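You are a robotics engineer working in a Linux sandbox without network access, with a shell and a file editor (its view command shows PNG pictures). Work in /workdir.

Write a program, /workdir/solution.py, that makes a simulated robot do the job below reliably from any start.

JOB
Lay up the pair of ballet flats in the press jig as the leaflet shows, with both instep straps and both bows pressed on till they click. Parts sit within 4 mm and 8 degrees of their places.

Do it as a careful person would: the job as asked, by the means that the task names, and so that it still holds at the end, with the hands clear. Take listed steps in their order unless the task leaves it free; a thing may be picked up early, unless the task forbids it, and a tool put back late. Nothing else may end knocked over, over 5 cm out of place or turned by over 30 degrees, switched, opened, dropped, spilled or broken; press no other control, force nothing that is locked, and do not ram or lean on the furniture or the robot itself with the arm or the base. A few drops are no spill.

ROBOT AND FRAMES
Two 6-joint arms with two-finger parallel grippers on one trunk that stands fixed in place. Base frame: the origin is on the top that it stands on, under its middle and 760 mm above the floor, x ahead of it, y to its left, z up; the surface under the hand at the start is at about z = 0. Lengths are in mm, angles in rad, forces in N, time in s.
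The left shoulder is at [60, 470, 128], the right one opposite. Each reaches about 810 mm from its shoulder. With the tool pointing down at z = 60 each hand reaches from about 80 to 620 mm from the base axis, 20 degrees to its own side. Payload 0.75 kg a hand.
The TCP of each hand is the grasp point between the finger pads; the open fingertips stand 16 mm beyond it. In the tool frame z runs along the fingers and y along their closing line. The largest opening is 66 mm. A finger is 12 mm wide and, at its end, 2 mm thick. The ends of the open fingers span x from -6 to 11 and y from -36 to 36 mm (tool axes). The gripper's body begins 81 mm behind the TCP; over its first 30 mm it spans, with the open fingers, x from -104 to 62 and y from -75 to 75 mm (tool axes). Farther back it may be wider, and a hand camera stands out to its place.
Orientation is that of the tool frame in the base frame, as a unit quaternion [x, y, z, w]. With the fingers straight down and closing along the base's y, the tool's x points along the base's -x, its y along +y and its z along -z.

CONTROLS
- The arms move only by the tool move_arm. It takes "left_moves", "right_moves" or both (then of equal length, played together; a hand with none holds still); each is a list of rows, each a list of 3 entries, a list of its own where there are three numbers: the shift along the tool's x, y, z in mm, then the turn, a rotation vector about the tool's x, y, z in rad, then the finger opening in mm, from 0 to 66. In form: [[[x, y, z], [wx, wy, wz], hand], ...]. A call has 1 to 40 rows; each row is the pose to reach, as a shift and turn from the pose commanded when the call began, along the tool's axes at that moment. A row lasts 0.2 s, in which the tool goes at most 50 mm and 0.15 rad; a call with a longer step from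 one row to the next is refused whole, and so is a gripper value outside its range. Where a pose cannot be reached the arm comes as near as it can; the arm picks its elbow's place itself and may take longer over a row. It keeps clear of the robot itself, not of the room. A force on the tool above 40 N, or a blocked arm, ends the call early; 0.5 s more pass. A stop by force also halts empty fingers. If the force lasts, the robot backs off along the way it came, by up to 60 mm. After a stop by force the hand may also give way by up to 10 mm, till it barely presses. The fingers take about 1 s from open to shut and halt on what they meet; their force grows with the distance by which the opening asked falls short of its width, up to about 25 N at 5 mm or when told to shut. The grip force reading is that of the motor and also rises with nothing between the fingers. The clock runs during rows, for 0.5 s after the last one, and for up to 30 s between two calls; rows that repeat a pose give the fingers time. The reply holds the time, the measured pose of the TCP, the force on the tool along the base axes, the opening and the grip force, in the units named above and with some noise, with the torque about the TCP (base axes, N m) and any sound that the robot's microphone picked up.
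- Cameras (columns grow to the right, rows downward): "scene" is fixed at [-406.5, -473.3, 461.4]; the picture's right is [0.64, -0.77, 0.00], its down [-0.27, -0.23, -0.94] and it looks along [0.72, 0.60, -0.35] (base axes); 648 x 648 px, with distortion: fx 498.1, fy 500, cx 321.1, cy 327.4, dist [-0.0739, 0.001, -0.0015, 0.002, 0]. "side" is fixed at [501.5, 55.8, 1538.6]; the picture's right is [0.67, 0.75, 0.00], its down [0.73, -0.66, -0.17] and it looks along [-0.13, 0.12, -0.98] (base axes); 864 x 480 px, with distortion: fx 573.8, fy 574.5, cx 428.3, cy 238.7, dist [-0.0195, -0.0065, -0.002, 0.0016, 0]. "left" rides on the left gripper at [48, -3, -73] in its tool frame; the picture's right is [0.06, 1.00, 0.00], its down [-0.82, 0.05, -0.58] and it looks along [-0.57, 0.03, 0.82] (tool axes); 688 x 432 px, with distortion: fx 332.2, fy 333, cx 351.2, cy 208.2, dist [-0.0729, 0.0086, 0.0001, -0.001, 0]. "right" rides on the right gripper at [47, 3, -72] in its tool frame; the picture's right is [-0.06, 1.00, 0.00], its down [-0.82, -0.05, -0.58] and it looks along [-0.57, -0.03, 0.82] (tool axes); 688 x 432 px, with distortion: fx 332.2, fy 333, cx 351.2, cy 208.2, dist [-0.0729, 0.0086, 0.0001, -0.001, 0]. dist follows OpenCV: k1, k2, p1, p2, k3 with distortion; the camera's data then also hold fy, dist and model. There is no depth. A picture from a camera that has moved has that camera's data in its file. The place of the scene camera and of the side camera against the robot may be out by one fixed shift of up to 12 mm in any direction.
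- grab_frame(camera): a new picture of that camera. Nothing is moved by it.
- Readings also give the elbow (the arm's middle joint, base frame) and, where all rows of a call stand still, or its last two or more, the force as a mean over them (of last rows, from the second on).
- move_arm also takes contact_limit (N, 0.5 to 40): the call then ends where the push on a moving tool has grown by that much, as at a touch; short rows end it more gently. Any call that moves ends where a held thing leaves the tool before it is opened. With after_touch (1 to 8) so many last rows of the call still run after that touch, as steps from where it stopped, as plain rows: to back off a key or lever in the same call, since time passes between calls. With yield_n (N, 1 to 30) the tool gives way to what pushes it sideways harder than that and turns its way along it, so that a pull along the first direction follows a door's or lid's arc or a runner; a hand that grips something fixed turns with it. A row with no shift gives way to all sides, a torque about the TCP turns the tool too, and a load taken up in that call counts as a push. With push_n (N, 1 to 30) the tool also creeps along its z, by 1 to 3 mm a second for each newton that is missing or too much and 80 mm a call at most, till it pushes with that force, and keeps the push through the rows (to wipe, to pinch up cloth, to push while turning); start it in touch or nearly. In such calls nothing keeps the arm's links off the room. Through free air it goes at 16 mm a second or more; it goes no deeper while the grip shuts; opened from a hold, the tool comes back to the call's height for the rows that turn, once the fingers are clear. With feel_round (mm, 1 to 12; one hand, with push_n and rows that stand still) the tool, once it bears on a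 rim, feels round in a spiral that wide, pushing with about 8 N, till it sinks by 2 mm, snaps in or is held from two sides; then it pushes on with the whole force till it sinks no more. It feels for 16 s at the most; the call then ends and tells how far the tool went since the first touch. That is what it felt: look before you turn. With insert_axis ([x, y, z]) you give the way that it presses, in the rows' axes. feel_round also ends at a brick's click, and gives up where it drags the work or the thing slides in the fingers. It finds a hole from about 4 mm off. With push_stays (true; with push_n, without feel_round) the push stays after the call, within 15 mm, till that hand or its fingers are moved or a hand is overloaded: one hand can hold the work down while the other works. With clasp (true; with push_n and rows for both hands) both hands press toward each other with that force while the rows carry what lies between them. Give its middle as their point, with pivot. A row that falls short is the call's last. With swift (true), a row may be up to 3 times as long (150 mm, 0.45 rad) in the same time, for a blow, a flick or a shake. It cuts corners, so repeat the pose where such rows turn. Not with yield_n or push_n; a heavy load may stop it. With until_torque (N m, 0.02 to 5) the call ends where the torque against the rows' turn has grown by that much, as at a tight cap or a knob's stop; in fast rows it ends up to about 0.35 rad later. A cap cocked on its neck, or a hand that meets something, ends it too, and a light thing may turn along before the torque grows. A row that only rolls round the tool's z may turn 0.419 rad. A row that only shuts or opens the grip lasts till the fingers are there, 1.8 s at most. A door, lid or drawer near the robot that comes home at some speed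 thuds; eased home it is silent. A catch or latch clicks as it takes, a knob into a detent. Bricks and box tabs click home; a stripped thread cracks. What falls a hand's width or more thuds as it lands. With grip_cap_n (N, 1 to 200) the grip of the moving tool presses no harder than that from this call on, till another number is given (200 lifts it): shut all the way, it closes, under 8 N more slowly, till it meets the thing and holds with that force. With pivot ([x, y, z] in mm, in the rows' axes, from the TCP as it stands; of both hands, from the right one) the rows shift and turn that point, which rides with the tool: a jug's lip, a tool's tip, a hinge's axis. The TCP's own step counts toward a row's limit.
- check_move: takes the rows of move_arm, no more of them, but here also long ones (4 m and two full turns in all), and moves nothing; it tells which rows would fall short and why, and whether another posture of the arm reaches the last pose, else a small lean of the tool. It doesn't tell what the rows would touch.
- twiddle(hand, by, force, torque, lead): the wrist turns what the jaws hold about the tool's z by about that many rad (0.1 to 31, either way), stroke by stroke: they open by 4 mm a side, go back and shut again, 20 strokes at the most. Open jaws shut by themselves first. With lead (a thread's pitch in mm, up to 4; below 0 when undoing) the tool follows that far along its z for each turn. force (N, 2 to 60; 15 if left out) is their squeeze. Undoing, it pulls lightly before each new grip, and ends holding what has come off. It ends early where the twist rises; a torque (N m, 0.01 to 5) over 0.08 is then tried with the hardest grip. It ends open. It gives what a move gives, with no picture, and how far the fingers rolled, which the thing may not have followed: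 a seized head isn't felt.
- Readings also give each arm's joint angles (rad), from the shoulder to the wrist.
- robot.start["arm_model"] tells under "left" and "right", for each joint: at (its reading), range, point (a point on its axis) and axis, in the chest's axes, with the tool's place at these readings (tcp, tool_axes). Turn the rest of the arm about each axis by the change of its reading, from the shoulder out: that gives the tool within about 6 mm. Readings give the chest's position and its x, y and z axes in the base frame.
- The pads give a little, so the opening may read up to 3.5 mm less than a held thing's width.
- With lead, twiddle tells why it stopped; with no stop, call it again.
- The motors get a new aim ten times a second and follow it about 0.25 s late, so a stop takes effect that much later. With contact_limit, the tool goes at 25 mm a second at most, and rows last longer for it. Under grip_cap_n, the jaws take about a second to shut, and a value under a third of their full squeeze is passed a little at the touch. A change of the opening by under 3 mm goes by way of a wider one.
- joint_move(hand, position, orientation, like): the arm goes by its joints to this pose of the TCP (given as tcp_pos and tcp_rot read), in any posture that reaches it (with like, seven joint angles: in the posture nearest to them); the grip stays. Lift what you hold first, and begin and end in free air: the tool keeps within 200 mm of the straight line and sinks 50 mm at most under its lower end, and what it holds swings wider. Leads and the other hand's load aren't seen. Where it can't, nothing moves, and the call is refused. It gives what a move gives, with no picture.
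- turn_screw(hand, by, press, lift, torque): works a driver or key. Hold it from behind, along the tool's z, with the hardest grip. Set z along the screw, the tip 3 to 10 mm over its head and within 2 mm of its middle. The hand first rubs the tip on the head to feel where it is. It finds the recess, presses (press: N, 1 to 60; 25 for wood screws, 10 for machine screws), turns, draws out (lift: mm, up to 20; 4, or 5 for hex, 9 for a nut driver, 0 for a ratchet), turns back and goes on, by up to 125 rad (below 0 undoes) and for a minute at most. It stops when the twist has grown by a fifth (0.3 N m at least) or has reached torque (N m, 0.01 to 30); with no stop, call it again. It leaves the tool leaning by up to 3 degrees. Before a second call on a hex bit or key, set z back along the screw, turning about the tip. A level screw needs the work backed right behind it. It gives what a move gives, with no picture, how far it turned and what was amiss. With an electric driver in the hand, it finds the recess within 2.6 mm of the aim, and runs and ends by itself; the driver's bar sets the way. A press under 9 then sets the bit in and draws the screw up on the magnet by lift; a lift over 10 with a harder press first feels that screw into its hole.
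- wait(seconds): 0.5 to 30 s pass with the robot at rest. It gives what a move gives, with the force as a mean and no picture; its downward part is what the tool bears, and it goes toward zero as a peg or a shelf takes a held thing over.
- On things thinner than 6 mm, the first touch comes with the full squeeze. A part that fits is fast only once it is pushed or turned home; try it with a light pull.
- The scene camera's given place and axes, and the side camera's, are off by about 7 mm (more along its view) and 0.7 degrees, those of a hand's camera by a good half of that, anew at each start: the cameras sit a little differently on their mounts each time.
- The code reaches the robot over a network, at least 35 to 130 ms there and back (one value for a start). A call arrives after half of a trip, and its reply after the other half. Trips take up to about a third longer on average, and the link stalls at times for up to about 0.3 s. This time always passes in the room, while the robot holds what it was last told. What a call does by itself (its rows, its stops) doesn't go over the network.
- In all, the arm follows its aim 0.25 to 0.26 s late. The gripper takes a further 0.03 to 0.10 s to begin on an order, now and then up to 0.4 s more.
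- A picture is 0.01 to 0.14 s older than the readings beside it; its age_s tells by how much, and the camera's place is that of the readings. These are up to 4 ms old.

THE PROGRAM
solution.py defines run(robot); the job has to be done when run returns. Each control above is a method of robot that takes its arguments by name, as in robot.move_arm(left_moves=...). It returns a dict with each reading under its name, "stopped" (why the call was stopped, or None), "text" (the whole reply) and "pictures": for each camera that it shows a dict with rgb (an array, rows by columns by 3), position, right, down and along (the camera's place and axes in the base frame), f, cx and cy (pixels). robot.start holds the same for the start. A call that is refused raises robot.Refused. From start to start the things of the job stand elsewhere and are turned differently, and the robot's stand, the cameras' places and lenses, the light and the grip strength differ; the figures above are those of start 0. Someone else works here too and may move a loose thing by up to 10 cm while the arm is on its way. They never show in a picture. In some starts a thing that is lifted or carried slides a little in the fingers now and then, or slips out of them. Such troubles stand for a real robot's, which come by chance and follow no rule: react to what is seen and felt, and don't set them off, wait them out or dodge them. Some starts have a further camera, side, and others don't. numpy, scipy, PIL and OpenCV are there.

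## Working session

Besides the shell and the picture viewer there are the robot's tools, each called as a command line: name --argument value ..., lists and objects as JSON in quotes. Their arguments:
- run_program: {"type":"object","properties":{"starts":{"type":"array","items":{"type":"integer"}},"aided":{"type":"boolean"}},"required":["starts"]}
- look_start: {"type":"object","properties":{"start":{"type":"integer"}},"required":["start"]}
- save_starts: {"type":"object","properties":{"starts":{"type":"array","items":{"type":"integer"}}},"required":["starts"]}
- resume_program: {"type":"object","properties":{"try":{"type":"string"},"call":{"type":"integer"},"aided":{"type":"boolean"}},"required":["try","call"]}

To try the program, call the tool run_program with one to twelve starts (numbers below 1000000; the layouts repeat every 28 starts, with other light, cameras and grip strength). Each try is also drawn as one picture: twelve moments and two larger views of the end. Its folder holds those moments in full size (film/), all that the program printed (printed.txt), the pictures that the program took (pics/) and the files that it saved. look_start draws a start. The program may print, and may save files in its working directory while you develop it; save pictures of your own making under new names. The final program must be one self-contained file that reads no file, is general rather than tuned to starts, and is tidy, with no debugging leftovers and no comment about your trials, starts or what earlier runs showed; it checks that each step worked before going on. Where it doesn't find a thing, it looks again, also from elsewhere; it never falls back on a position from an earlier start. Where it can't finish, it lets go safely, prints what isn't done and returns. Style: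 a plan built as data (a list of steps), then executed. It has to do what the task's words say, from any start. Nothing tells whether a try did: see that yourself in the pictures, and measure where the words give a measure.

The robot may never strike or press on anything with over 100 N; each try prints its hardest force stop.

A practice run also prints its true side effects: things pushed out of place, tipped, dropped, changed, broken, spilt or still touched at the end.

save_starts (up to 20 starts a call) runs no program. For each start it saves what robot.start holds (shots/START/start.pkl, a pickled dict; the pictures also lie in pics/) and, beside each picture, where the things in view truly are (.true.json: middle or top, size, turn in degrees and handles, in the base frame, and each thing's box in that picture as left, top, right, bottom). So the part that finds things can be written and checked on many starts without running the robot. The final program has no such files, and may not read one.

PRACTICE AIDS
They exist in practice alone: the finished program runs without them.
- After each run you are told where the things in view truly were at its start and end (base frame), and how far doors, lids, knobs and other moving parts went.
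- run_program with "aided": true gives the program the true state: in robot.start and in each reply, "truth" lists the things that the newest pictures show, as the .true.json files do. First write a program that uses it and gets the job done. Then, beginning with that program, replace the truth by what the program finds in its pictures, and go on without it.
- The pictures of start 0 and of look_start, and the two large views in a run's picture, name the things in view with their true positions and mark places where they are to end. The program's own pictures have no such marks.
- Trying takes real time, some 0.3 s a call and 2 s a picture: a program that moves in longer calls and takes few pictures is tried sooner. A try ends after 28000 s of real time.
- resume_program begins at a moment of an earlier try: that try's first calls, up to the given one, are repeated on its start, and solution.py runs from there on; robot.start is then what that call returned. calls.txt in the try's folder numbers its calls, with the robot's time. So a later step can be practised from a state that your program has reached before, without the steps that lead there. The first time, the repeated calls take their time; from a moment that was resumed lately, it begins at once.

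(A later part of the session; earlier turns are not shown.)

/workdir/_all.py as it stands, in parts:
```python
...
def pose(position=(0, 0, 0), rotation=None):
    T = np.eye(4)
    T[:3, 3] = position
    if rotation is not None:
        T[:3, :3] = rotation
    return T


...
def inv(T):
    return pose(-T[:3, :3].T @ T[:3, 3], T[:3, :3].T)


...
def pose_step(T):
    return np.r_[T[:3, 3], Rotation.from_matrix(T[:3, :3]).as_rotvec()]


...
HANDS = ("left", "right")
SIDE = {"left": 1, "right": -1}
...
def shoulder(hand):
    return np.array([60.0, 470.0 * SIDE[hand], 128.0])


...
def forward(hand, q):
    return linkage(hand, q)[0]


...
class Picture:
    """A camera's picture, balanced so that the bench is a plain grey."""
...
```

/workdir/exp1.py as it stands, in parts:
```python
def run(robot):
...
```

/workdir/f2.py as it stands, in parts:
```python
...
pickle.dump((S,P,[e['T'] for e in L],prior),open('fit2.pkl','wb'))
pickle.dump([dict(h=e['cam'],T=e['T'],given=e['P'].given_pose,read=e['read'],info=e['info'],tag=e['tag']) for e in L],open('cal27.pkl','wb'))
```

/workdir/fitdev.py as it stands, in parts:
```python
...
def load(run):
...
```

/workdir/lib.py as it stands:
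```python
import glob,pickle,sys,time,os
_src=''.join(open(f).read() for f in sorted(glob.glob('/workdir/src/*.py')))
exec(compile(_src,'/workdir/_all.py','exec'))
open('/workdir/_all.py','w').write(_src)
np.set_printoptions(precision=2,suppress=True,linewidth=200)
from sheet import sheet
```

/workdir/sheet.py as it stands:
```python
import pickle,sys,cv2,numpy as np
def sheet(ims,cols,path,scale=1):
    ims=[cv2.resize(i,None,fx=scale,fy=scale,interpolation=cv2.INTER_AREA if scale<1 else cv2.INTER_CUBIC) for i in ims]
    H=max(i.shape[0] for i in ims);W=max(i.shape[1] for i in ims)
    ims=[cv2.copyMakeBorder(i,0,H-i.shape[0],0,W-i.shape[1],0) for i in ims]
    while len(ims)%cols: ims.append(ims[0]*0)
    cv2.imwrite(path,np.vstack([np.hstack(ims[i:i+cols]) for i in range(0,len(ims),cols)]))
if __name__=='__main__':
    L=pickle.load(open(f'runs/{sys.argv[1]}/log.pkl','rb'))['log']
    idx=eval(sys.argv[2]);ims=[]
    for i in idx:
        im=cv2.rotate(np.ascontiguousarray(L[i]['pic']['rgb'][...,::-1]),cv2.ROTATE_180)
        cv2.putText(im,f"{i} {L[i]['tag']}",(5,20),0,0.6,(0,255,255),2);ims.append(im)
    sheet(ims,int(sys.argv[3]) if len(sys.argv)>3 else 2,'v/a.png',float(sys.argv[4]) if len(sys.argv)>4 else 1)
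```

View /workdir/start0/pics/000_side.png

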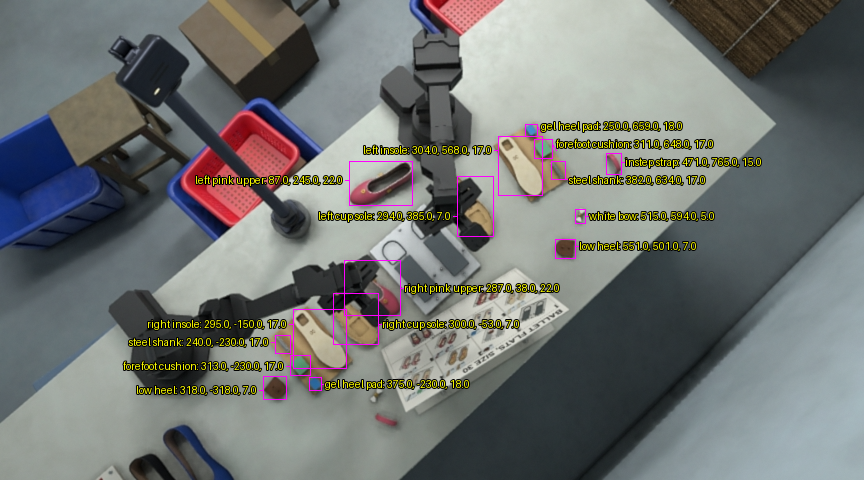

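View /workdir/start0/pics/000_scene.png

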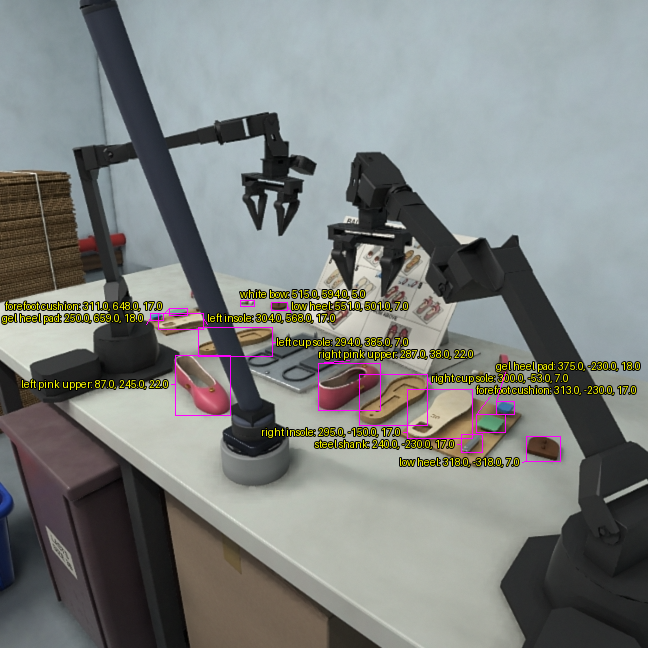

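```bash
cd /workdir; python3 sheet.py 004_start0 "[0,1,2,3,4,5]" 2 1.4; cp v/a.png v/leaf.png; python3 sheet.py 004_start0 "list(range(6,39))" 5 0.55; python3 -c "
import pickle
S,P=pickle.load(open('fit2.pkl','rb'))[:2]
for k,v in P.items():
    if v.size<12: print(k,v.round(2))
"
```

```text
plate [226.87 197.87  10.29  -1.47]
pad [124.59  55.69  17.4   25.69  51.96]
rim [ 51.7   47.91   4.07 -73.37  51.98   4.39  13.68]
heel [49.62 45.56  2.92  7.72]
peg [-7. 10.  3.]
sole [ 3.67 12.38  1.2   6.63  3.2 ]
holes [-78.98 -61.01   3.51]
slot [ 55.75  13.49 -18.93  -0.29]
bed [43.92 35.97  3.79 41.11 -0.41]
insole [  2.68  30.54  24.72   4.34 -67.41]
shank [53.96 11.44  0.8 ]
cushion [41.85 33.61  3.87  3.36  0.48]
gel [28.89 23.11  4.98  5.73  0.9 ]
tray [ 1.8939e+02  1.3474e+02  5.0900e+00  5.0000e-02 -1.0000e-02]
strap [11.75 27.41 10.41 29.39  2.47  2.03]
stud [3.5  5.24]
wing [ 5.65  3.46 15.65  8.24 18.13  5.31 -1.2   9.25  2.12  0.98]
knot [5.   6.26 9.42]
ledge [-12.03  13.52  30.04 -26.62  15.44  18.34]
button [50.91 -2.24 31.36  5.32]
piping [1.03]
upscale [-0.35]
```

View /workdir/v/leaf.png

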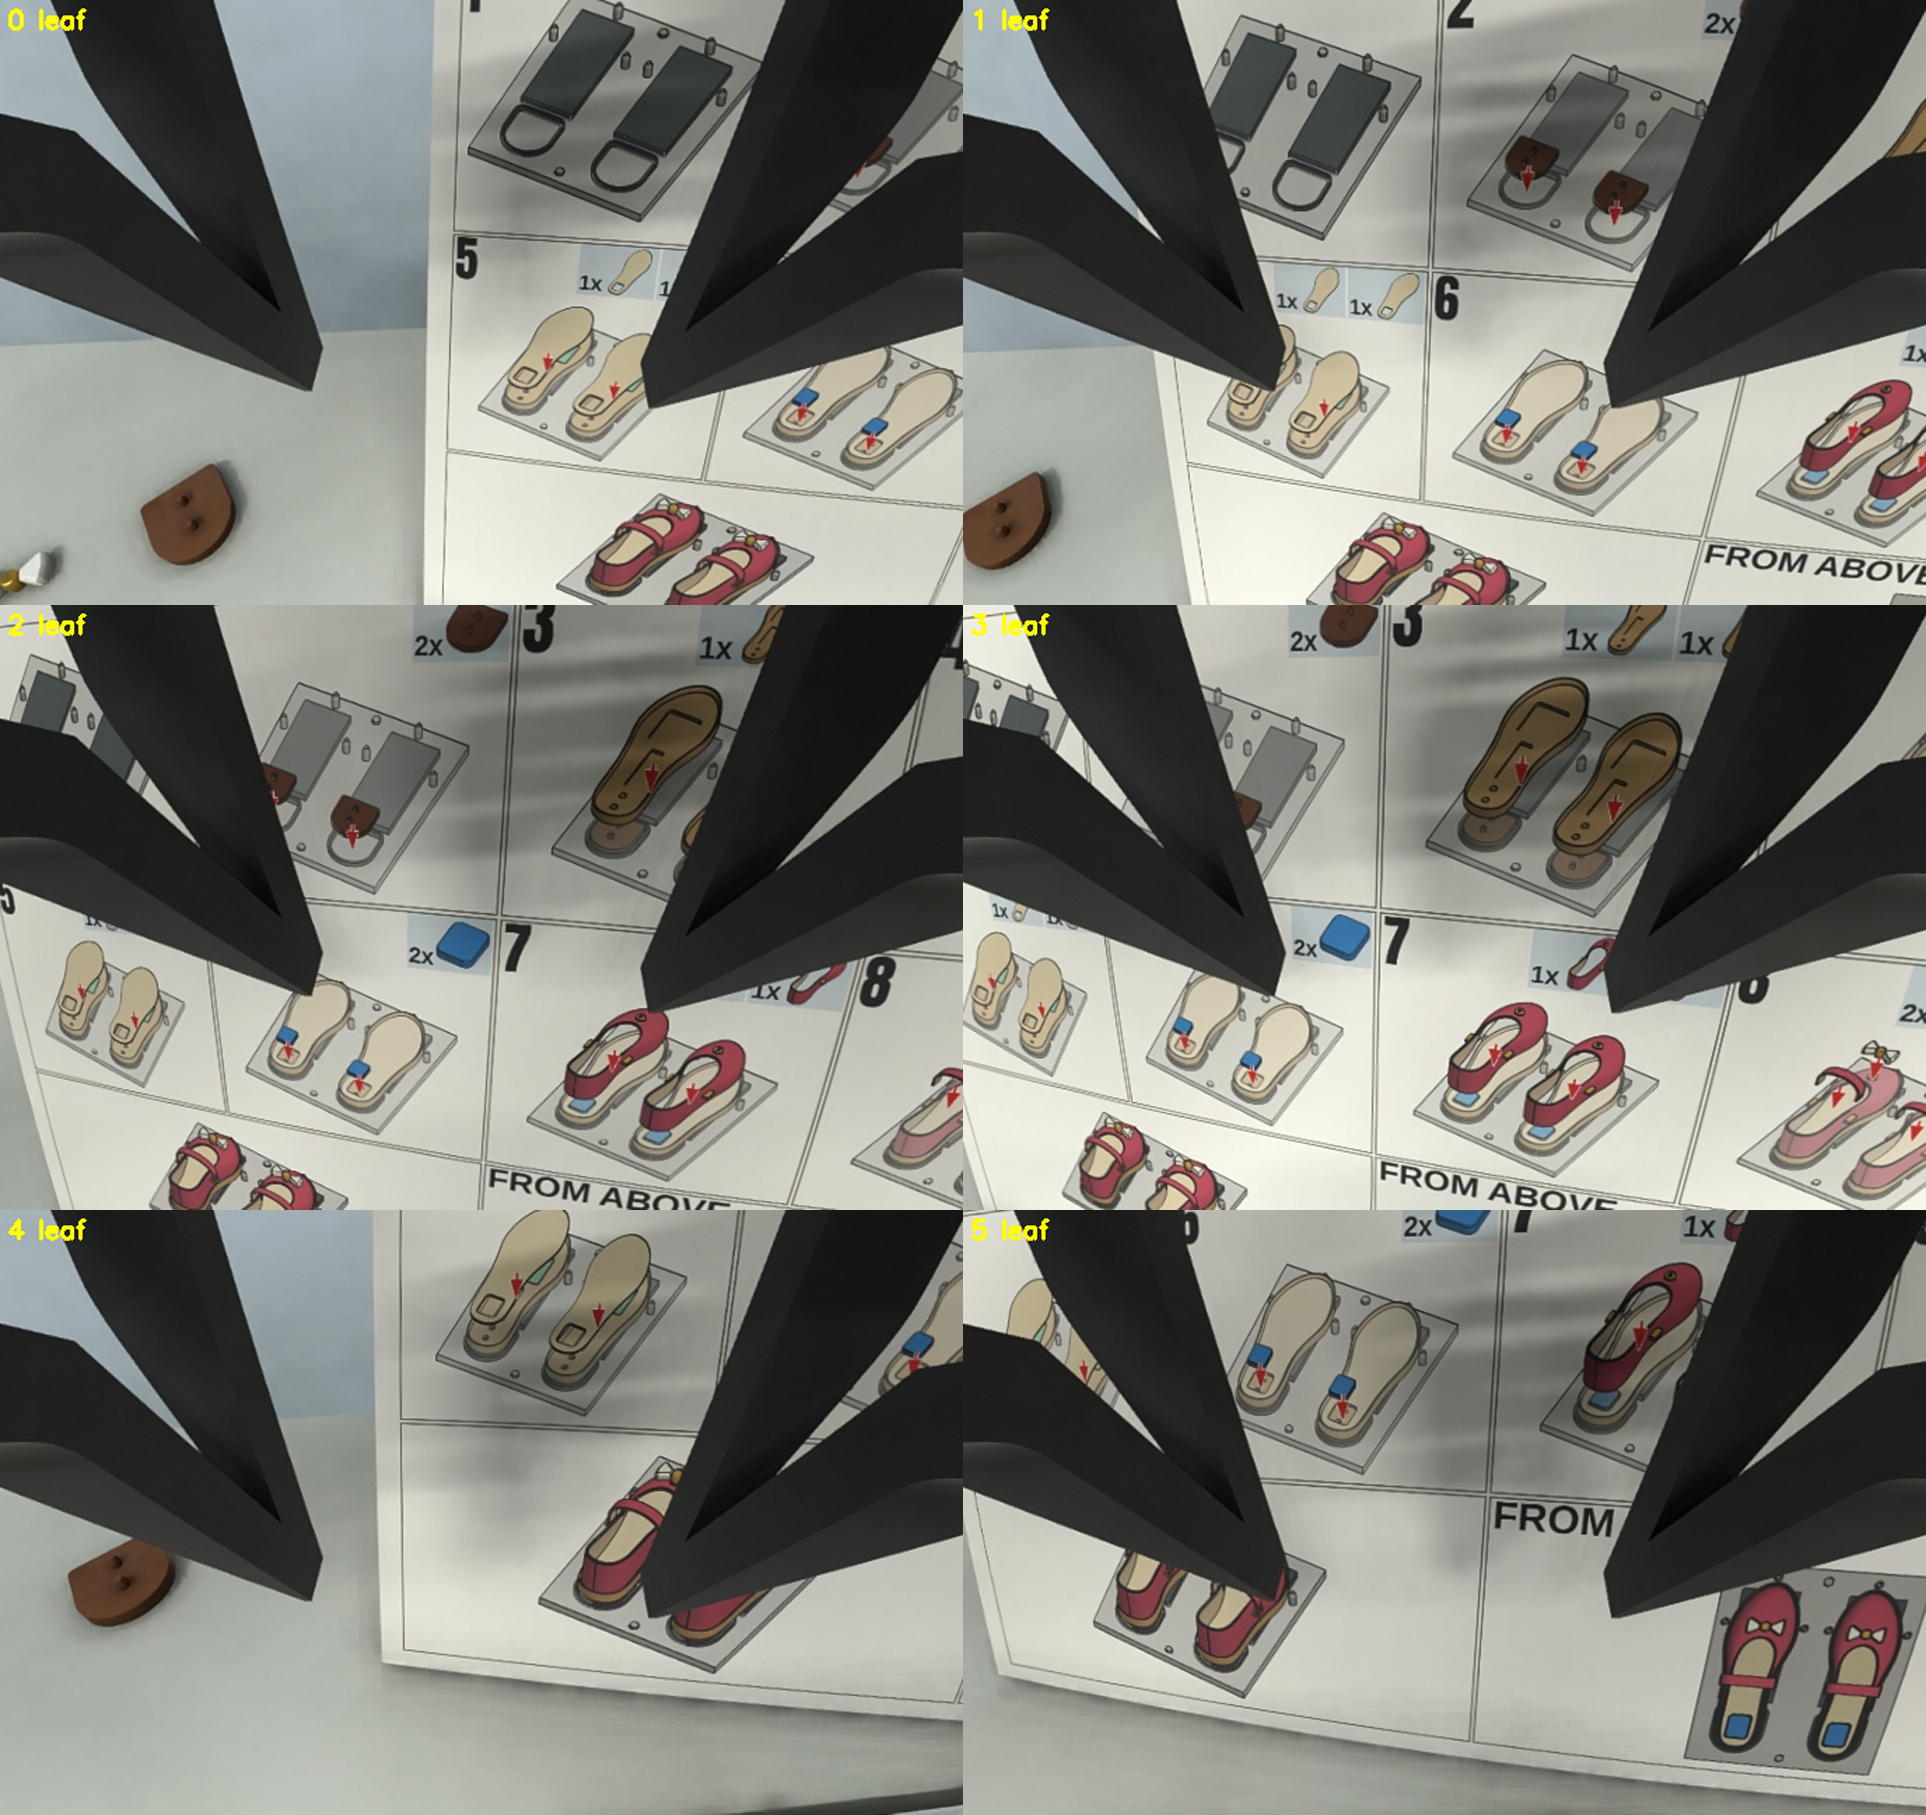

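View /workdir/v/a.png

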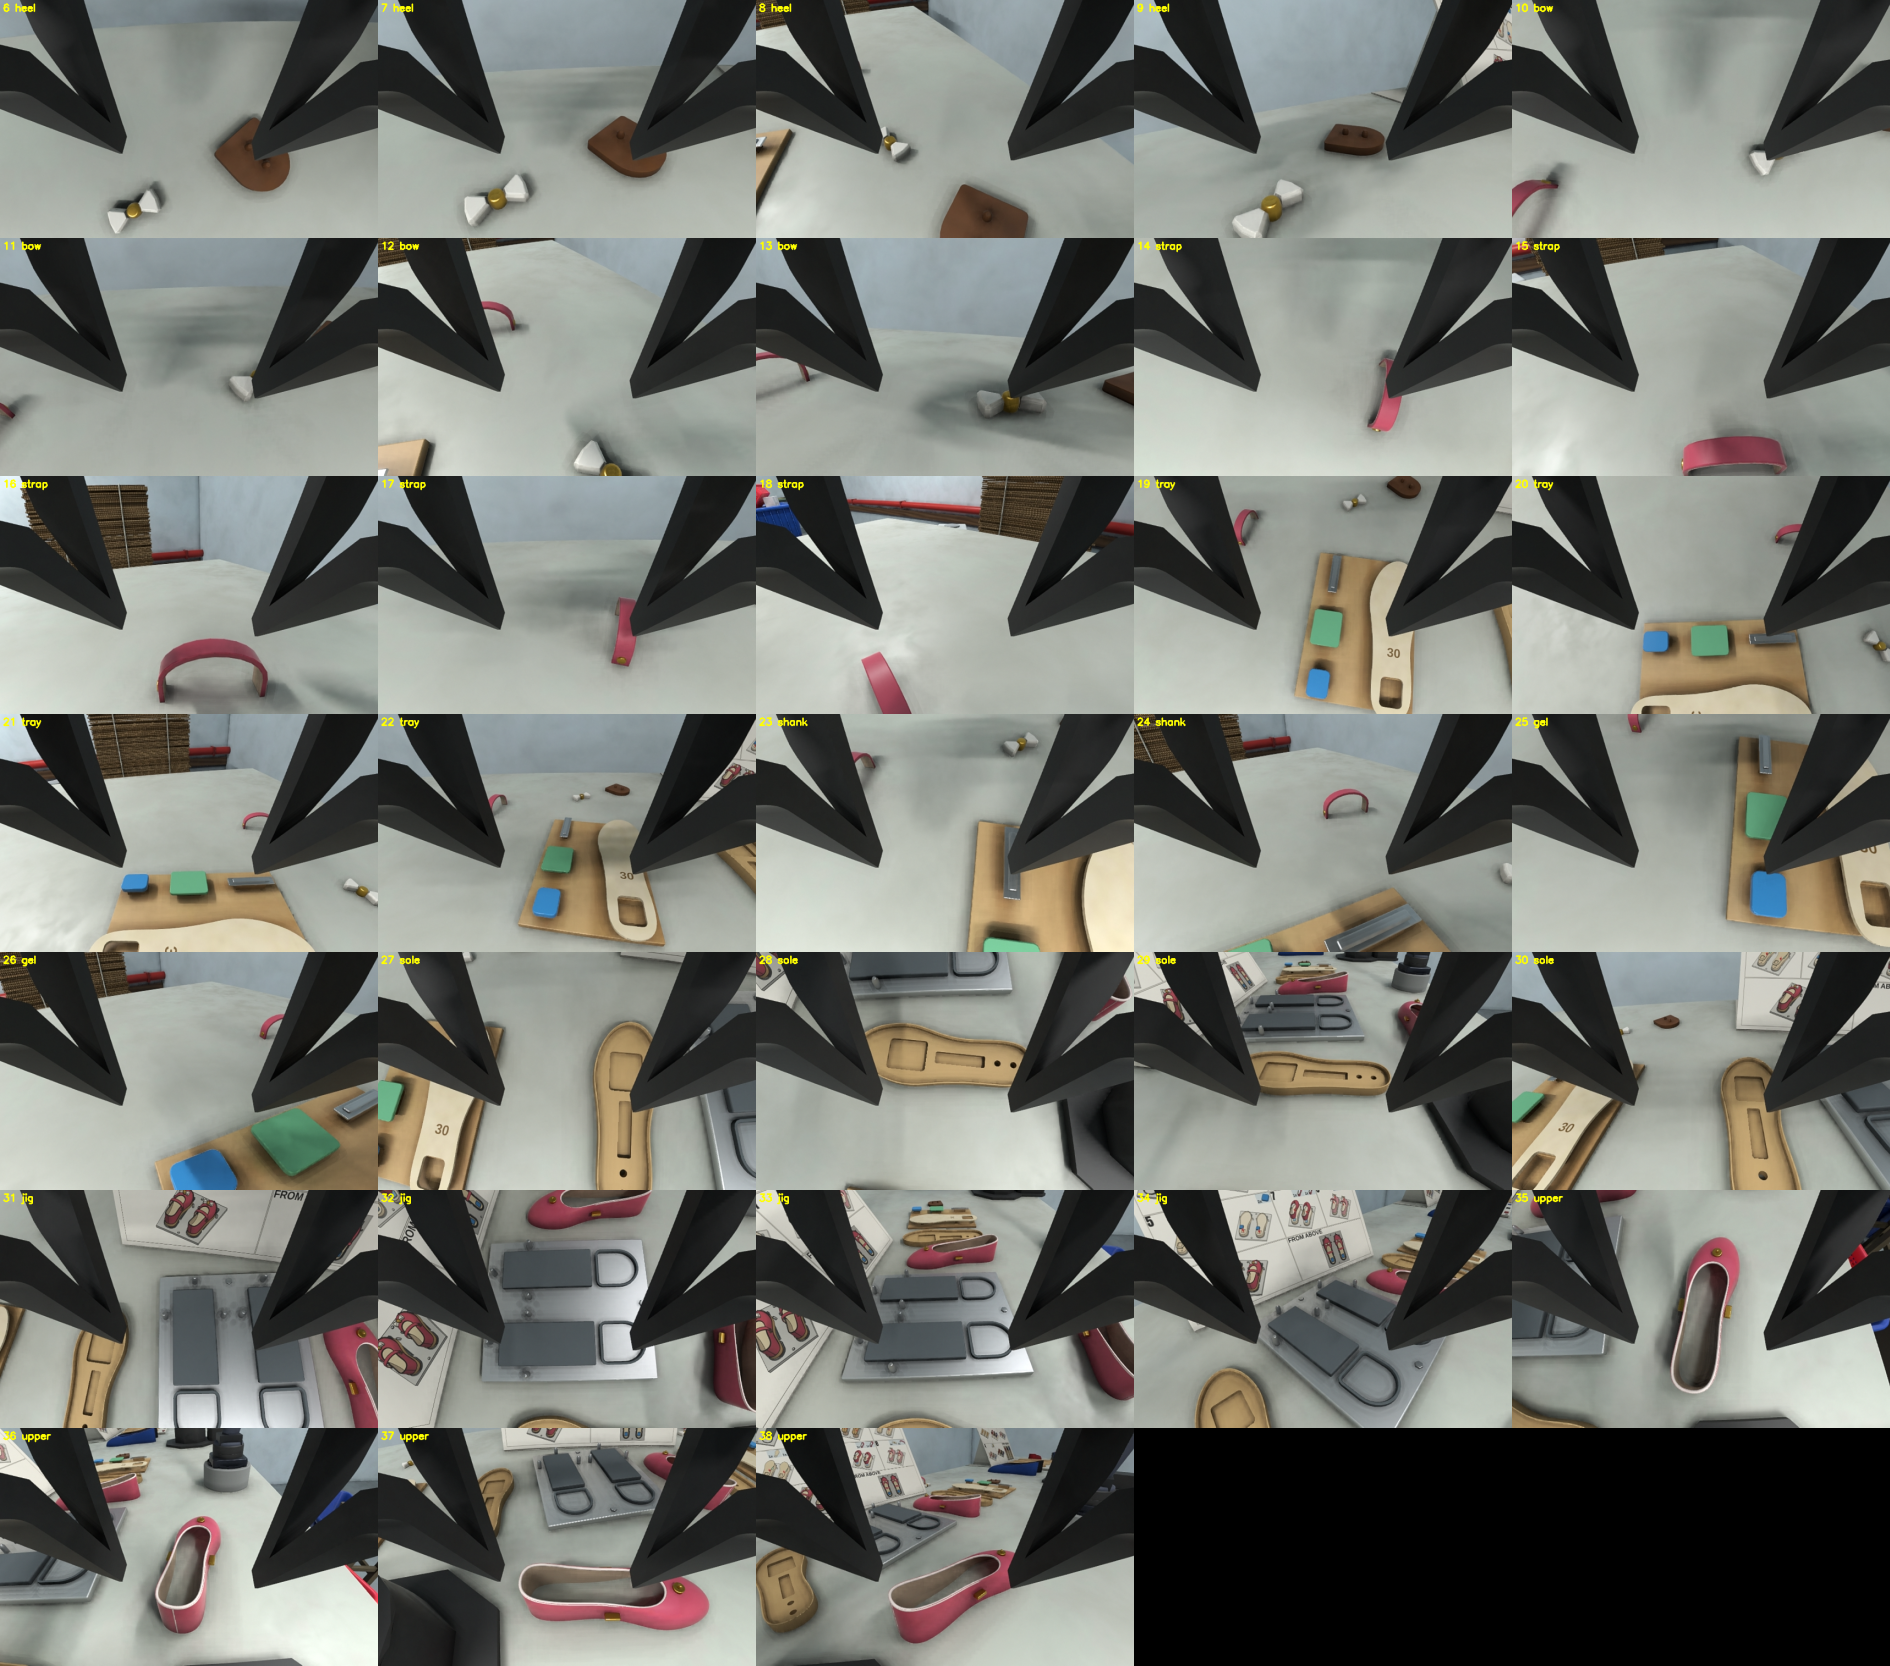

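```bash
cd /workdir; cat > t.py <<'E'
import cv2,numpy as np
im=cv2.imread('v/leaf.png')
from sheet import sheet
boxes=[(560,480,810,610),(1300,500,1550,610),(140,1110,340,1210),(1050,1100,1250,1210),(1740,1030,1926,1190),(550,1440,780,1660),(1100,1530,1330,1680),(1690,1570,1926,1780)]
sheet([cv2.resize(im[b[1]:b[3],b[0]:b[2]],None,fx=2.4,fy=2.4,interpolation=cv2.INTER_CUBIC) for b in boxes],3,'v/a.png')
E
python3 t.py
```

```text
(no output)
```

View /workdir/v/a.png

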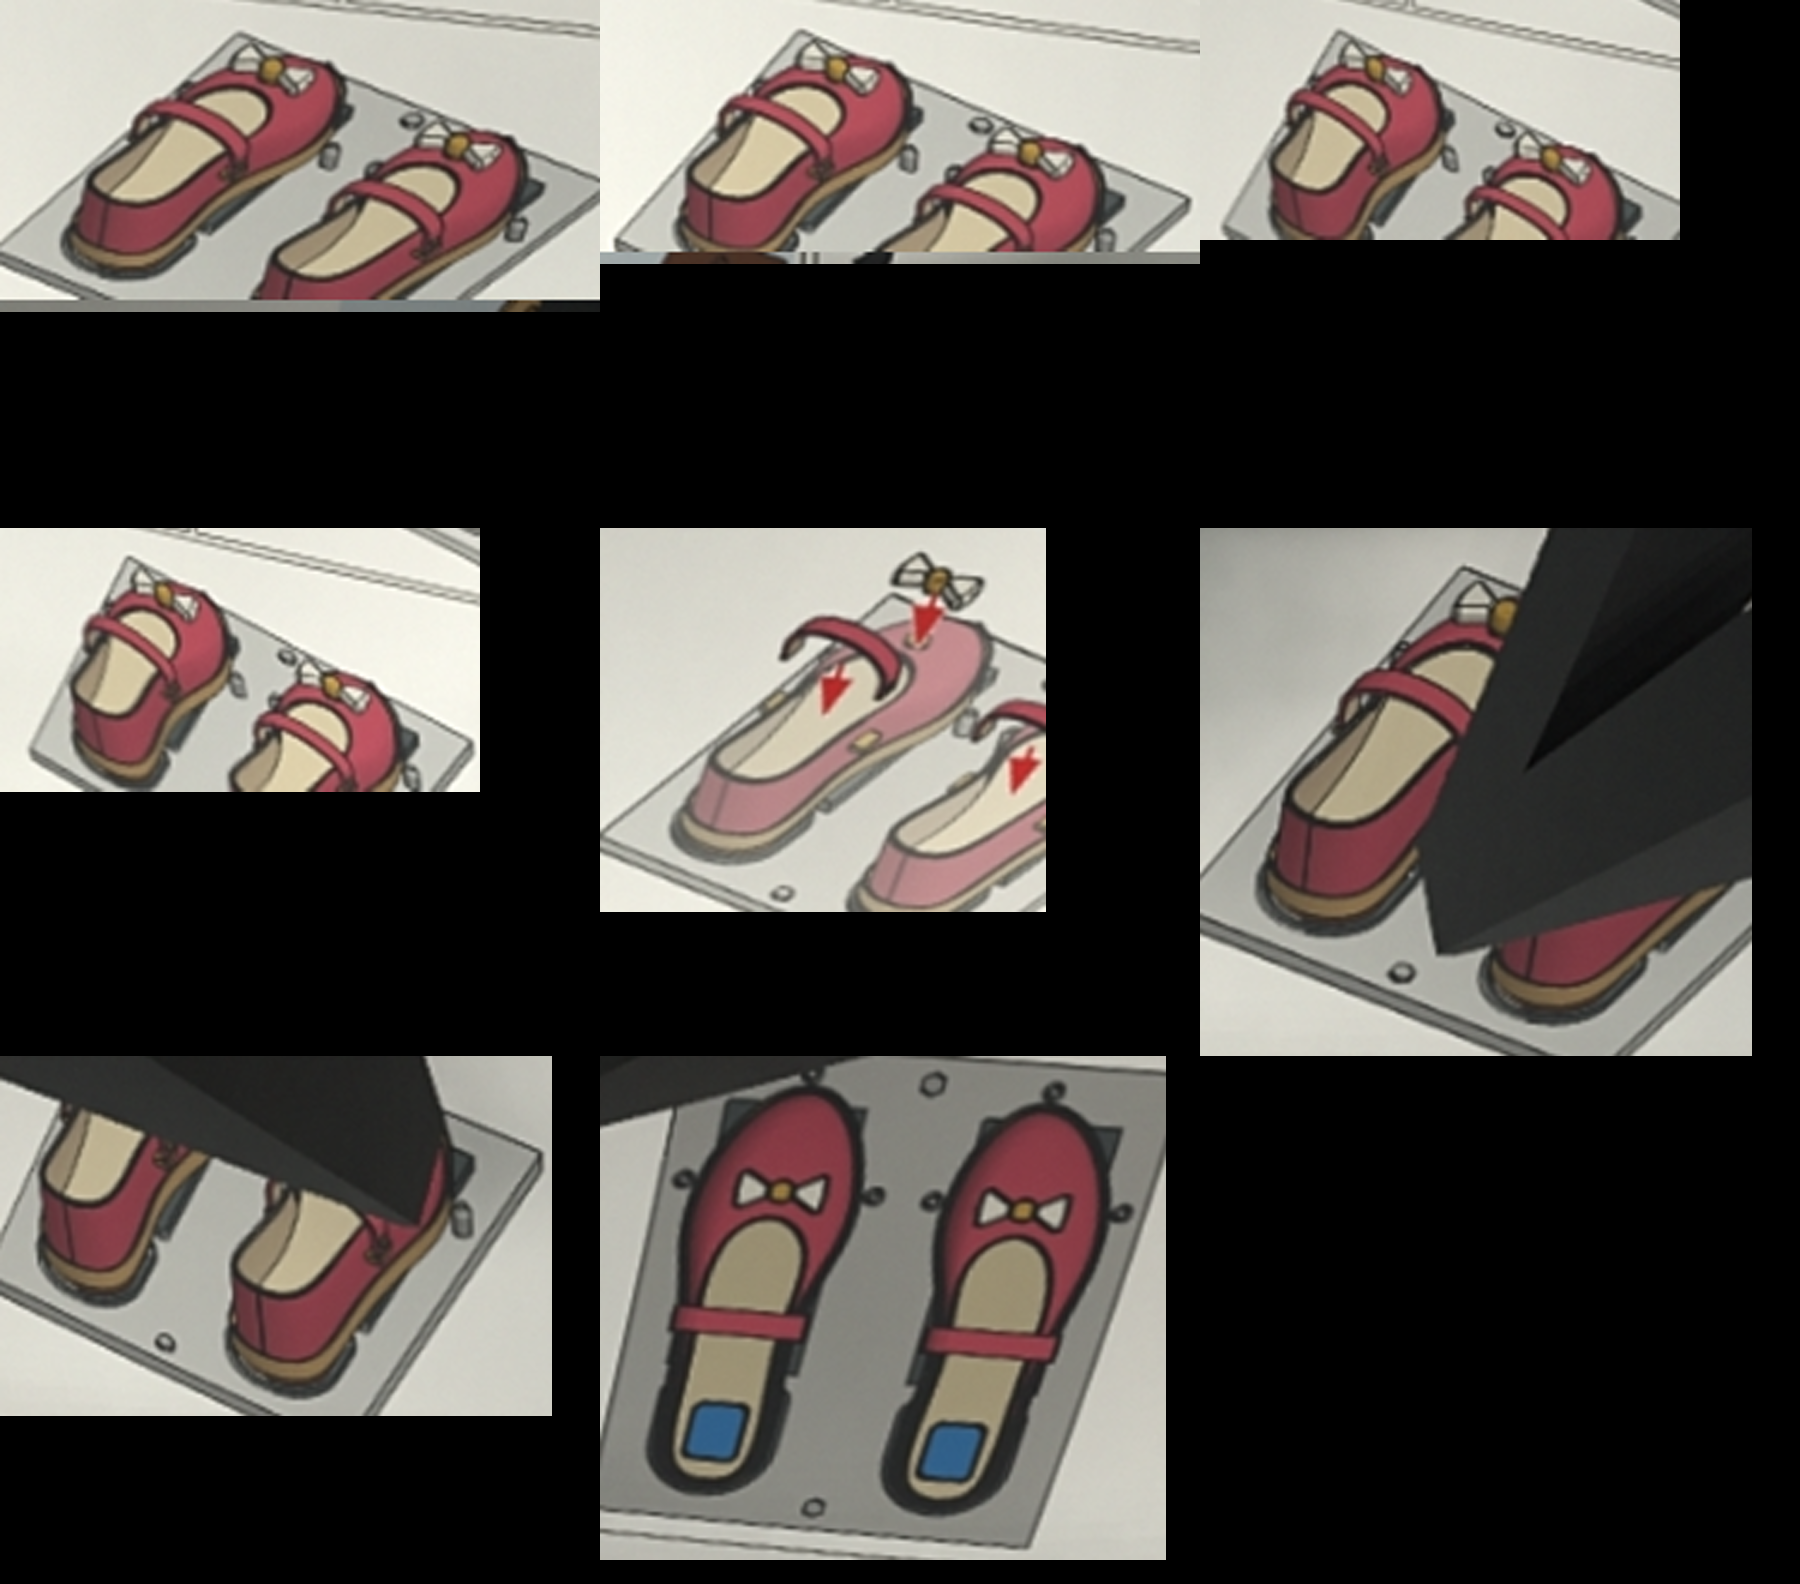

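```bash
cd /workdir; cat > t.py <<'E'
import cv2,numpy as np,pickle
from sheet import sheet
L=pickle.load(open('runs/004_start0/log.pkl','rb'))['log']
B={14:(380,190,540,380),15:(270,330,510,432),16:(260,270,520,432),17:(390,200,510,370),24:(290,60,430,170),20:(570,60,688,140),19:(60,30,220,150),10:(0,290,130,410),7:(130,290,310,432),13:(370,240,560,360),9:(150,300,340,432),23:(330,0,520,80)}
out=[]
for i,b in B.items():
    im=cv2.rotate(np.ascontiguousarray(L[i]['pic']['rgb'][...,::-1]),cv2.ROTATE_180)[b[1]:b[3],b[0]:b[2]]
    s=min(480/im.shape[1],380/im.shape[0]);out.append(cv2.resize(im,None,fx=s,fy=s,interpolation=cv2.INTER_CUBIC))
sheet(out,4,'v/a.png')
E
python3 t.py
```

```text
(no output)
```

View /workdir/v/a.png

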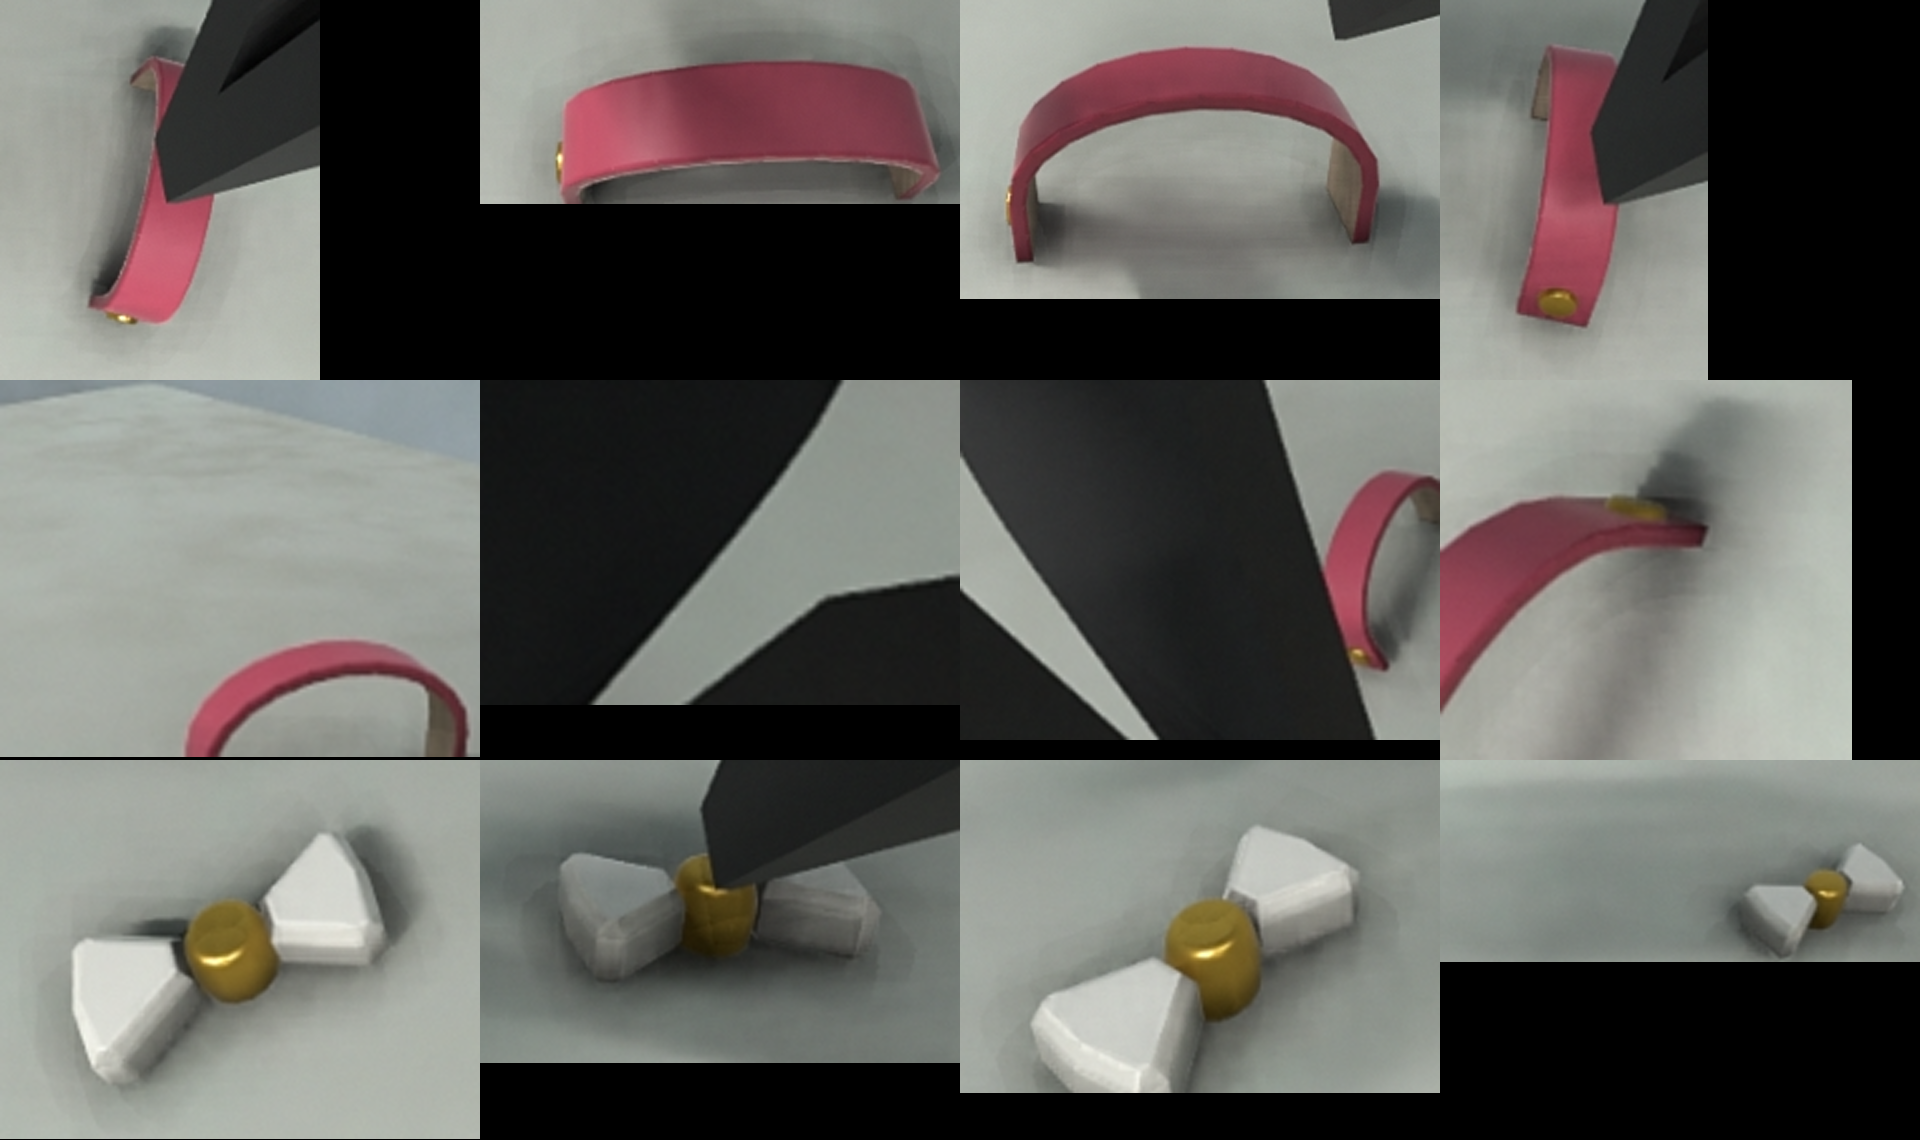

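```bash
cd /workdir; ls runs/008_start18 runs/008_start18/pics | head -30; cat > t.py <<'E'
from lib import *
import json
def rd(r,h): return pose(r[h+'_tcp_pos'],Rotation.from_quat(r[h+'_tcp_rot']).as_matrix())
for run in('007_start27','007_start26'):
    L=pickle.load(open(f'runs/{run}/log.pkl','rb'))
    for h in HANDS:
        E=[e for e in L['log'] if e['cam']==h]
        a=np.array([pose_step(inv(rd(e['read'],h))@Picture(e['pic']).given_pose) for e in E])*[1,1,1,1e3,1e3,1e3]
        b=np.array([pose_step(inv(rd(e['read'],h))@forward(h,np.delete(e['read'][h+'_joint angles'],2))) for e in E])*[1,1,1,1e3,1e3,1e3]
        print(run,h,a.mean(0),a.std(0),'|',b.mean(0),b.std(0))
print(E[0]['pic'].keys(),{k:v for k,v in E[0]['pic'].items() if k!='rgb'})
for s in range(6):
    st=pickle.load(open(f'shots/{s}/start.pkl','rb'))
    print([ (pose_step(inv(rd(st,h))@Picture(st['pictures'][h]).given_pose)*[1,1,1,1e3,1e3,1e3]).round(1) for h in HANDS],st['chest position'])
rows=[]
for s in range(28):
    T={}
    for f in glob.glob(f'shots/{s}/pics/*.true.json'):
        for t in json.load(open(f))['things']: T[t['name'],tuple(t['centre'])]=t
    for (n,c),t in T.items():
        d={h:np.array(c[:2])-shoulder(h)[:2] for h in HANDS};h=min(d,key=lambda h:np.linalg.norm(d[h]))
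        r=np.linalg.norm(d[h]);b=np.degrees(np.arctan2(d[h][1],d[h][0]))
        rows.append((r,b*SIDE[h],s,n,c,(t['yaw']+90-b+90)%180-90))
print(len(rows),'bearing',min(r[1] for r in rows),max(r[1] for r in rows),'x',min(r[4][0] for r in rows),max(r[4][0] for r in rows))
rows.sort()
for r in rows[:6]+rows[-14:]: print('%.0f %.0f'%r[:2],*r[2:5],'rel yaw %.0f'%r[5])
E
python3 t.py
```

```text
runs/008_start18:
calls.txt
film.png
log.pkl
printed.txt
solution.py
007_start27 left [  47.92   -3.32  -72.55 -492.3  -459.73 1460.58] [0.1  0.18 0.09 0.48 0.27 0.16] | [ 0.24 -0.05 -0.25 -1.21  1.25  0.13] [0.07 0.14 0.24 0.7  0.65 0.47]
007_start27 right [  47.96    2.2   -73.52 -471.12 -495.47 1575.12] [0.1  0.08 0.13 0.74 0.55 0.33] | [ 0.04 -0.02  0.21 -0.41  1.37 -1.8 ] [0.08 0.08 0.31 1.03 0.67 0.72]
007_start26 left [  48.56   -3.02  -72.84 -492.75 -461.19 1458.76] [0.1  0.12 0.07 0.24 0.6  0.91] | [ 0.01 -0.1   0.05 -0.2   0.03  0.04] [0.09 0.28 0.23 0.86 0.74 0.99]
007_start26 right [  47.85    3.69  -73.56 -470.95 -498.18 1573.63] [0.13 0.08 0.06 0.78 0.83 0.52] | [ 0.03 -0.06  0.08  1.55  0.41 -1.03] [0.16 0.1  0.26 0.4  1.31 0.92]
dict_keys(['position', 'right', 'down', 'along', 'f', 'cx', 'cy', 'fy', 'dist', 'model', 'age_s', 'rgb']) {'position': array([293.8, -84.6, 290.1]), 'right': array([ 0.05,  1.  , -0.01]), 'down': array([ 0.82, -0.04,  0.57]), 'along': array([ 0.57, -0.04, -0.82]), 'f': 332.2, 'cx': 351.2, 'cy': 208.2, 'fy': 333.0, 'dist': array([-0.07,  0.01,  0.  , -0.  ,  0.  ]), 'model': 'radial', 'age_s': 0.018}
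[array([  47.6,   -3.8,  -73.1, -491.4, -460.7, 1458.3]), array([  47.8,    2.7,  -72.7, -470.1, -498. , 1573.7])] [0.1, -0.0, 128.0]
[array([  47. ,   -3.3,  -72.8, -489.5, -462.5, 1459.4]), array([  48.4,    2.4,  -73.5, -469.6, -498.7, 1574.6])] [0.2, 0.1, 128.0]
[array([  48.8,   -3. ,  -72.9, -490.3, -461.2, 1461.5]), array([  47.6,    3.6,  -73.7, -469.6, -499.2, 1576.6])] [0.2, 0.1, 128.0]
[array([  46.2,   -3.8,  -71.5, -491.6, -461.5, 1461.8]), array([  48.7,    2.9,  -73.6, -469.4, -498. , 1575.4])] [0.1, -0.0, 128.0]
[array([  46.4,   -2.6,  -73. , -490.9, -462. , 1459.9]), array([  47.5,    1.8,  -73.5, -468.6, -498.3, 1576.3])] [0.2, -0.0, 127.9]
[array([  48.3,   -2.3,  -72.6, -489.8, -463.6, 1459.6]), array([  47.3,    3.7,  -73.5, -468.3, -501.2, 1574.7])] [0.1, 0.1, 127.9]
448 bearing -106.16903168760963 89.71914058531661 x 11.0 635.0
126 -4 16 steel shank (186.0, -461.0, 17.0) rel yaw -8
142 8 16 gel heel pad (201.0, 490.0, 18.0) rel yaw -16
149 -99 6 instep strap (38.0, 323.0, 15.0) rel yaw 32
163 -74 14 low heel (104.0, 313.0, 7.0) rel yaw 56
165 -90 13 low heel (61.0, 305.0, 7.0) rel yaw -16
166 2 2 steel shank (226.0, -476.0, 17.0) rel yaw 0
518 -31 8 low heel (503.0, -202.0, 7.0) rel yaw 53
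529 -3 9 white bow (588.0, 439.0, 5.0) rel yaw 6
532 -13 17 instep strap (578.0, 350.0, 15.0) rel yaw -1
537 -10 25 low heel (589.0, 379.0, 7.0) rel yaw -84
537 -13 18 low heel (584.0, 353.0, 7.0) rel yaw 24
548 -18 27 white bow (581.0, 301.0, 5.0) rel yaw 1
556 -45 13 low heel (452.0, -75.0, 7.0) rel yaw 20
557 -18 24 low heel (589.0, -295.0, 7.0) rel yaw -23
567 -28 9 low heel (561.0, -205.0, 7.0) rel yaw -87
578 -6 26 instep strap (635.0, 409.0, 15.0) rel yaw -34
579 -15 23 instep strap (620.0, 323.0, 15.0) rel yaw -27
580 21 5 low heel (602.0, 676.0, 7.0) rel yaw 61
584 -23 18 low heel (596.0, -237.0, 7.0) rel yaw -6
603 -24 25 low heel (609.0, -220.0, 7.0) rel yaw -70ls: cannot access 'runs/008_start18/pics': No such file or directory
```

```bash
cd /workdir; cat > t.py <<'E'
from lib import *
def rd(r,h): return pose(r[h+'_tcp_pos'],Rotation.from_quat(r[h+'_tcp_rot']).as_matrix())
for run in('004_start0','005_start27'):
  try: L=pickle.load(open(f'runs/{run}/log.pkl','rb'))
  except Exception as e: print(e);continue
  for h in HANDS:
        E=[e for e in L['log'] if e['cam']==h]
        if not E: continue
        a=np.array([pose_step(inv(rd(e['read'],h))@Picture(e['pic']).given_pose) for e in E])*[1,1,1,1e3,1e3,1e3]
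        b=np.array([pose_step(inv(rd(e['read'],h))@forward(h,np.delete(e['read'][h+'_joint angles'],2))) for e in E])*[1,1,1,1e3,1e3,1e3]
        print(run,h,len(E),a.mean(0),a.std(0),'|',b.mean(0),b.std(0))
        if run[2]=='4': print(np.c_[a-a.mean(0),b][:14])
e=E[0]['pic'];print([repr(float(v)) for v in np.r_[e['position'],e['right']]])
import json
C=pickle.load(open('cal27.pkl','rb'))
for h in HANDS:
    E=[e for e in C if e['h']==h]
    a=np.array([pose_step(inv(rd(e['read'],h))@e['given']) for e in E])*[1,1,1,1e3,1e3,1e3];print(h,len(E),a.mean(0),a.std(0))
E
python3 t.py
```

```text
004_start0 left 39 [  47.58   -3.42  -72.94 -490.67 -461.8  1458.32] [0.53 0.46 0.22 1.22 0.98 1.05] | [0.04 0.02 0.01 0.02 0.65 0.5 ] [0.27 0.29 0.28 1.02 1.23 1.23]
[[-0.22  0.15  0.06 -2.78  0.62 -1.3   0.25  0.53  0.17 -1.1   1.01 -0.69]
 [-0.41 -0.59  0.12  0.09  0.44  0.13 -0.21  0.2  -0.21 -0.73  1.05  0.38]
 [ 0.05 -0.06 -0.07 -0.72 -1.12 -0.35 -0.16  0.54  0.06 -0.02 -0.39 -0.11]
 [ 0.14 -0.57  0.09 -0.16 -0.56 -0.64 -0.13  0.09 -0.25  0.38 -0.31 -0.18]
 [ 0.1  -0.16  0.22 -0.52 -0.66 -0.87 -0.3  -0.08 -0.46 -0.08 -1.83  1.33]
 [-0.05 -0.35  0.03  0.71 -0.76 -0.21  0.19  0.2   0.52 -0.17  1.75 -0.17]
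 [-0.17 -0.33 -0.04 -0.11 -1.35  0.76  0.09 -0.23 -0.22  0.81 -0.55  1.11]
 [ 0.01 -0.46 -0.19 -1.07  0.4  -0.25 -0.23 -0.65  0.12  0.13  1.22  0.88]
 [ 0.9  -0.04 -0.06 -0.03 -0.32 -1.19 -0.13  0.06 -0.57  0.15 -0.54 -1.14]
 [-0.73  0.05  0.34  1.47 -0.56  0.51  0.32 -0.53  0.45  3.23  2.51  0.45]
 [-0.17 -0.3  -0.11  1.07  0.28  0.59 -0.35 -0.41 -0.34 -0.38  0.09  1.52]
 [-0.02 -0.37 -0.04 -0.69 -0.4  -1.07  0.39 -0.27  0.38  1.04  1.62 -0.26]
 [ 0.54  0.18 -0.27  1.94 -0.33 -0.66 -0.34  0.4   0.22 -0.06  0.91 -0.4 ]
 [ 0.27 -0.42  0.16 -0.19 -0.35  0.54 -0.28 -0.19 -0.12  0.43 -0.79  1.69]]Traceback (most recent call last):
  File "/workdir/t.py", line 13, in <module>
    e=E[0]['pic'];print([repr(float(v)) for v in np.r_[e['position'],e['right']]])
      ~^^^
IndexError: list index out of range
```

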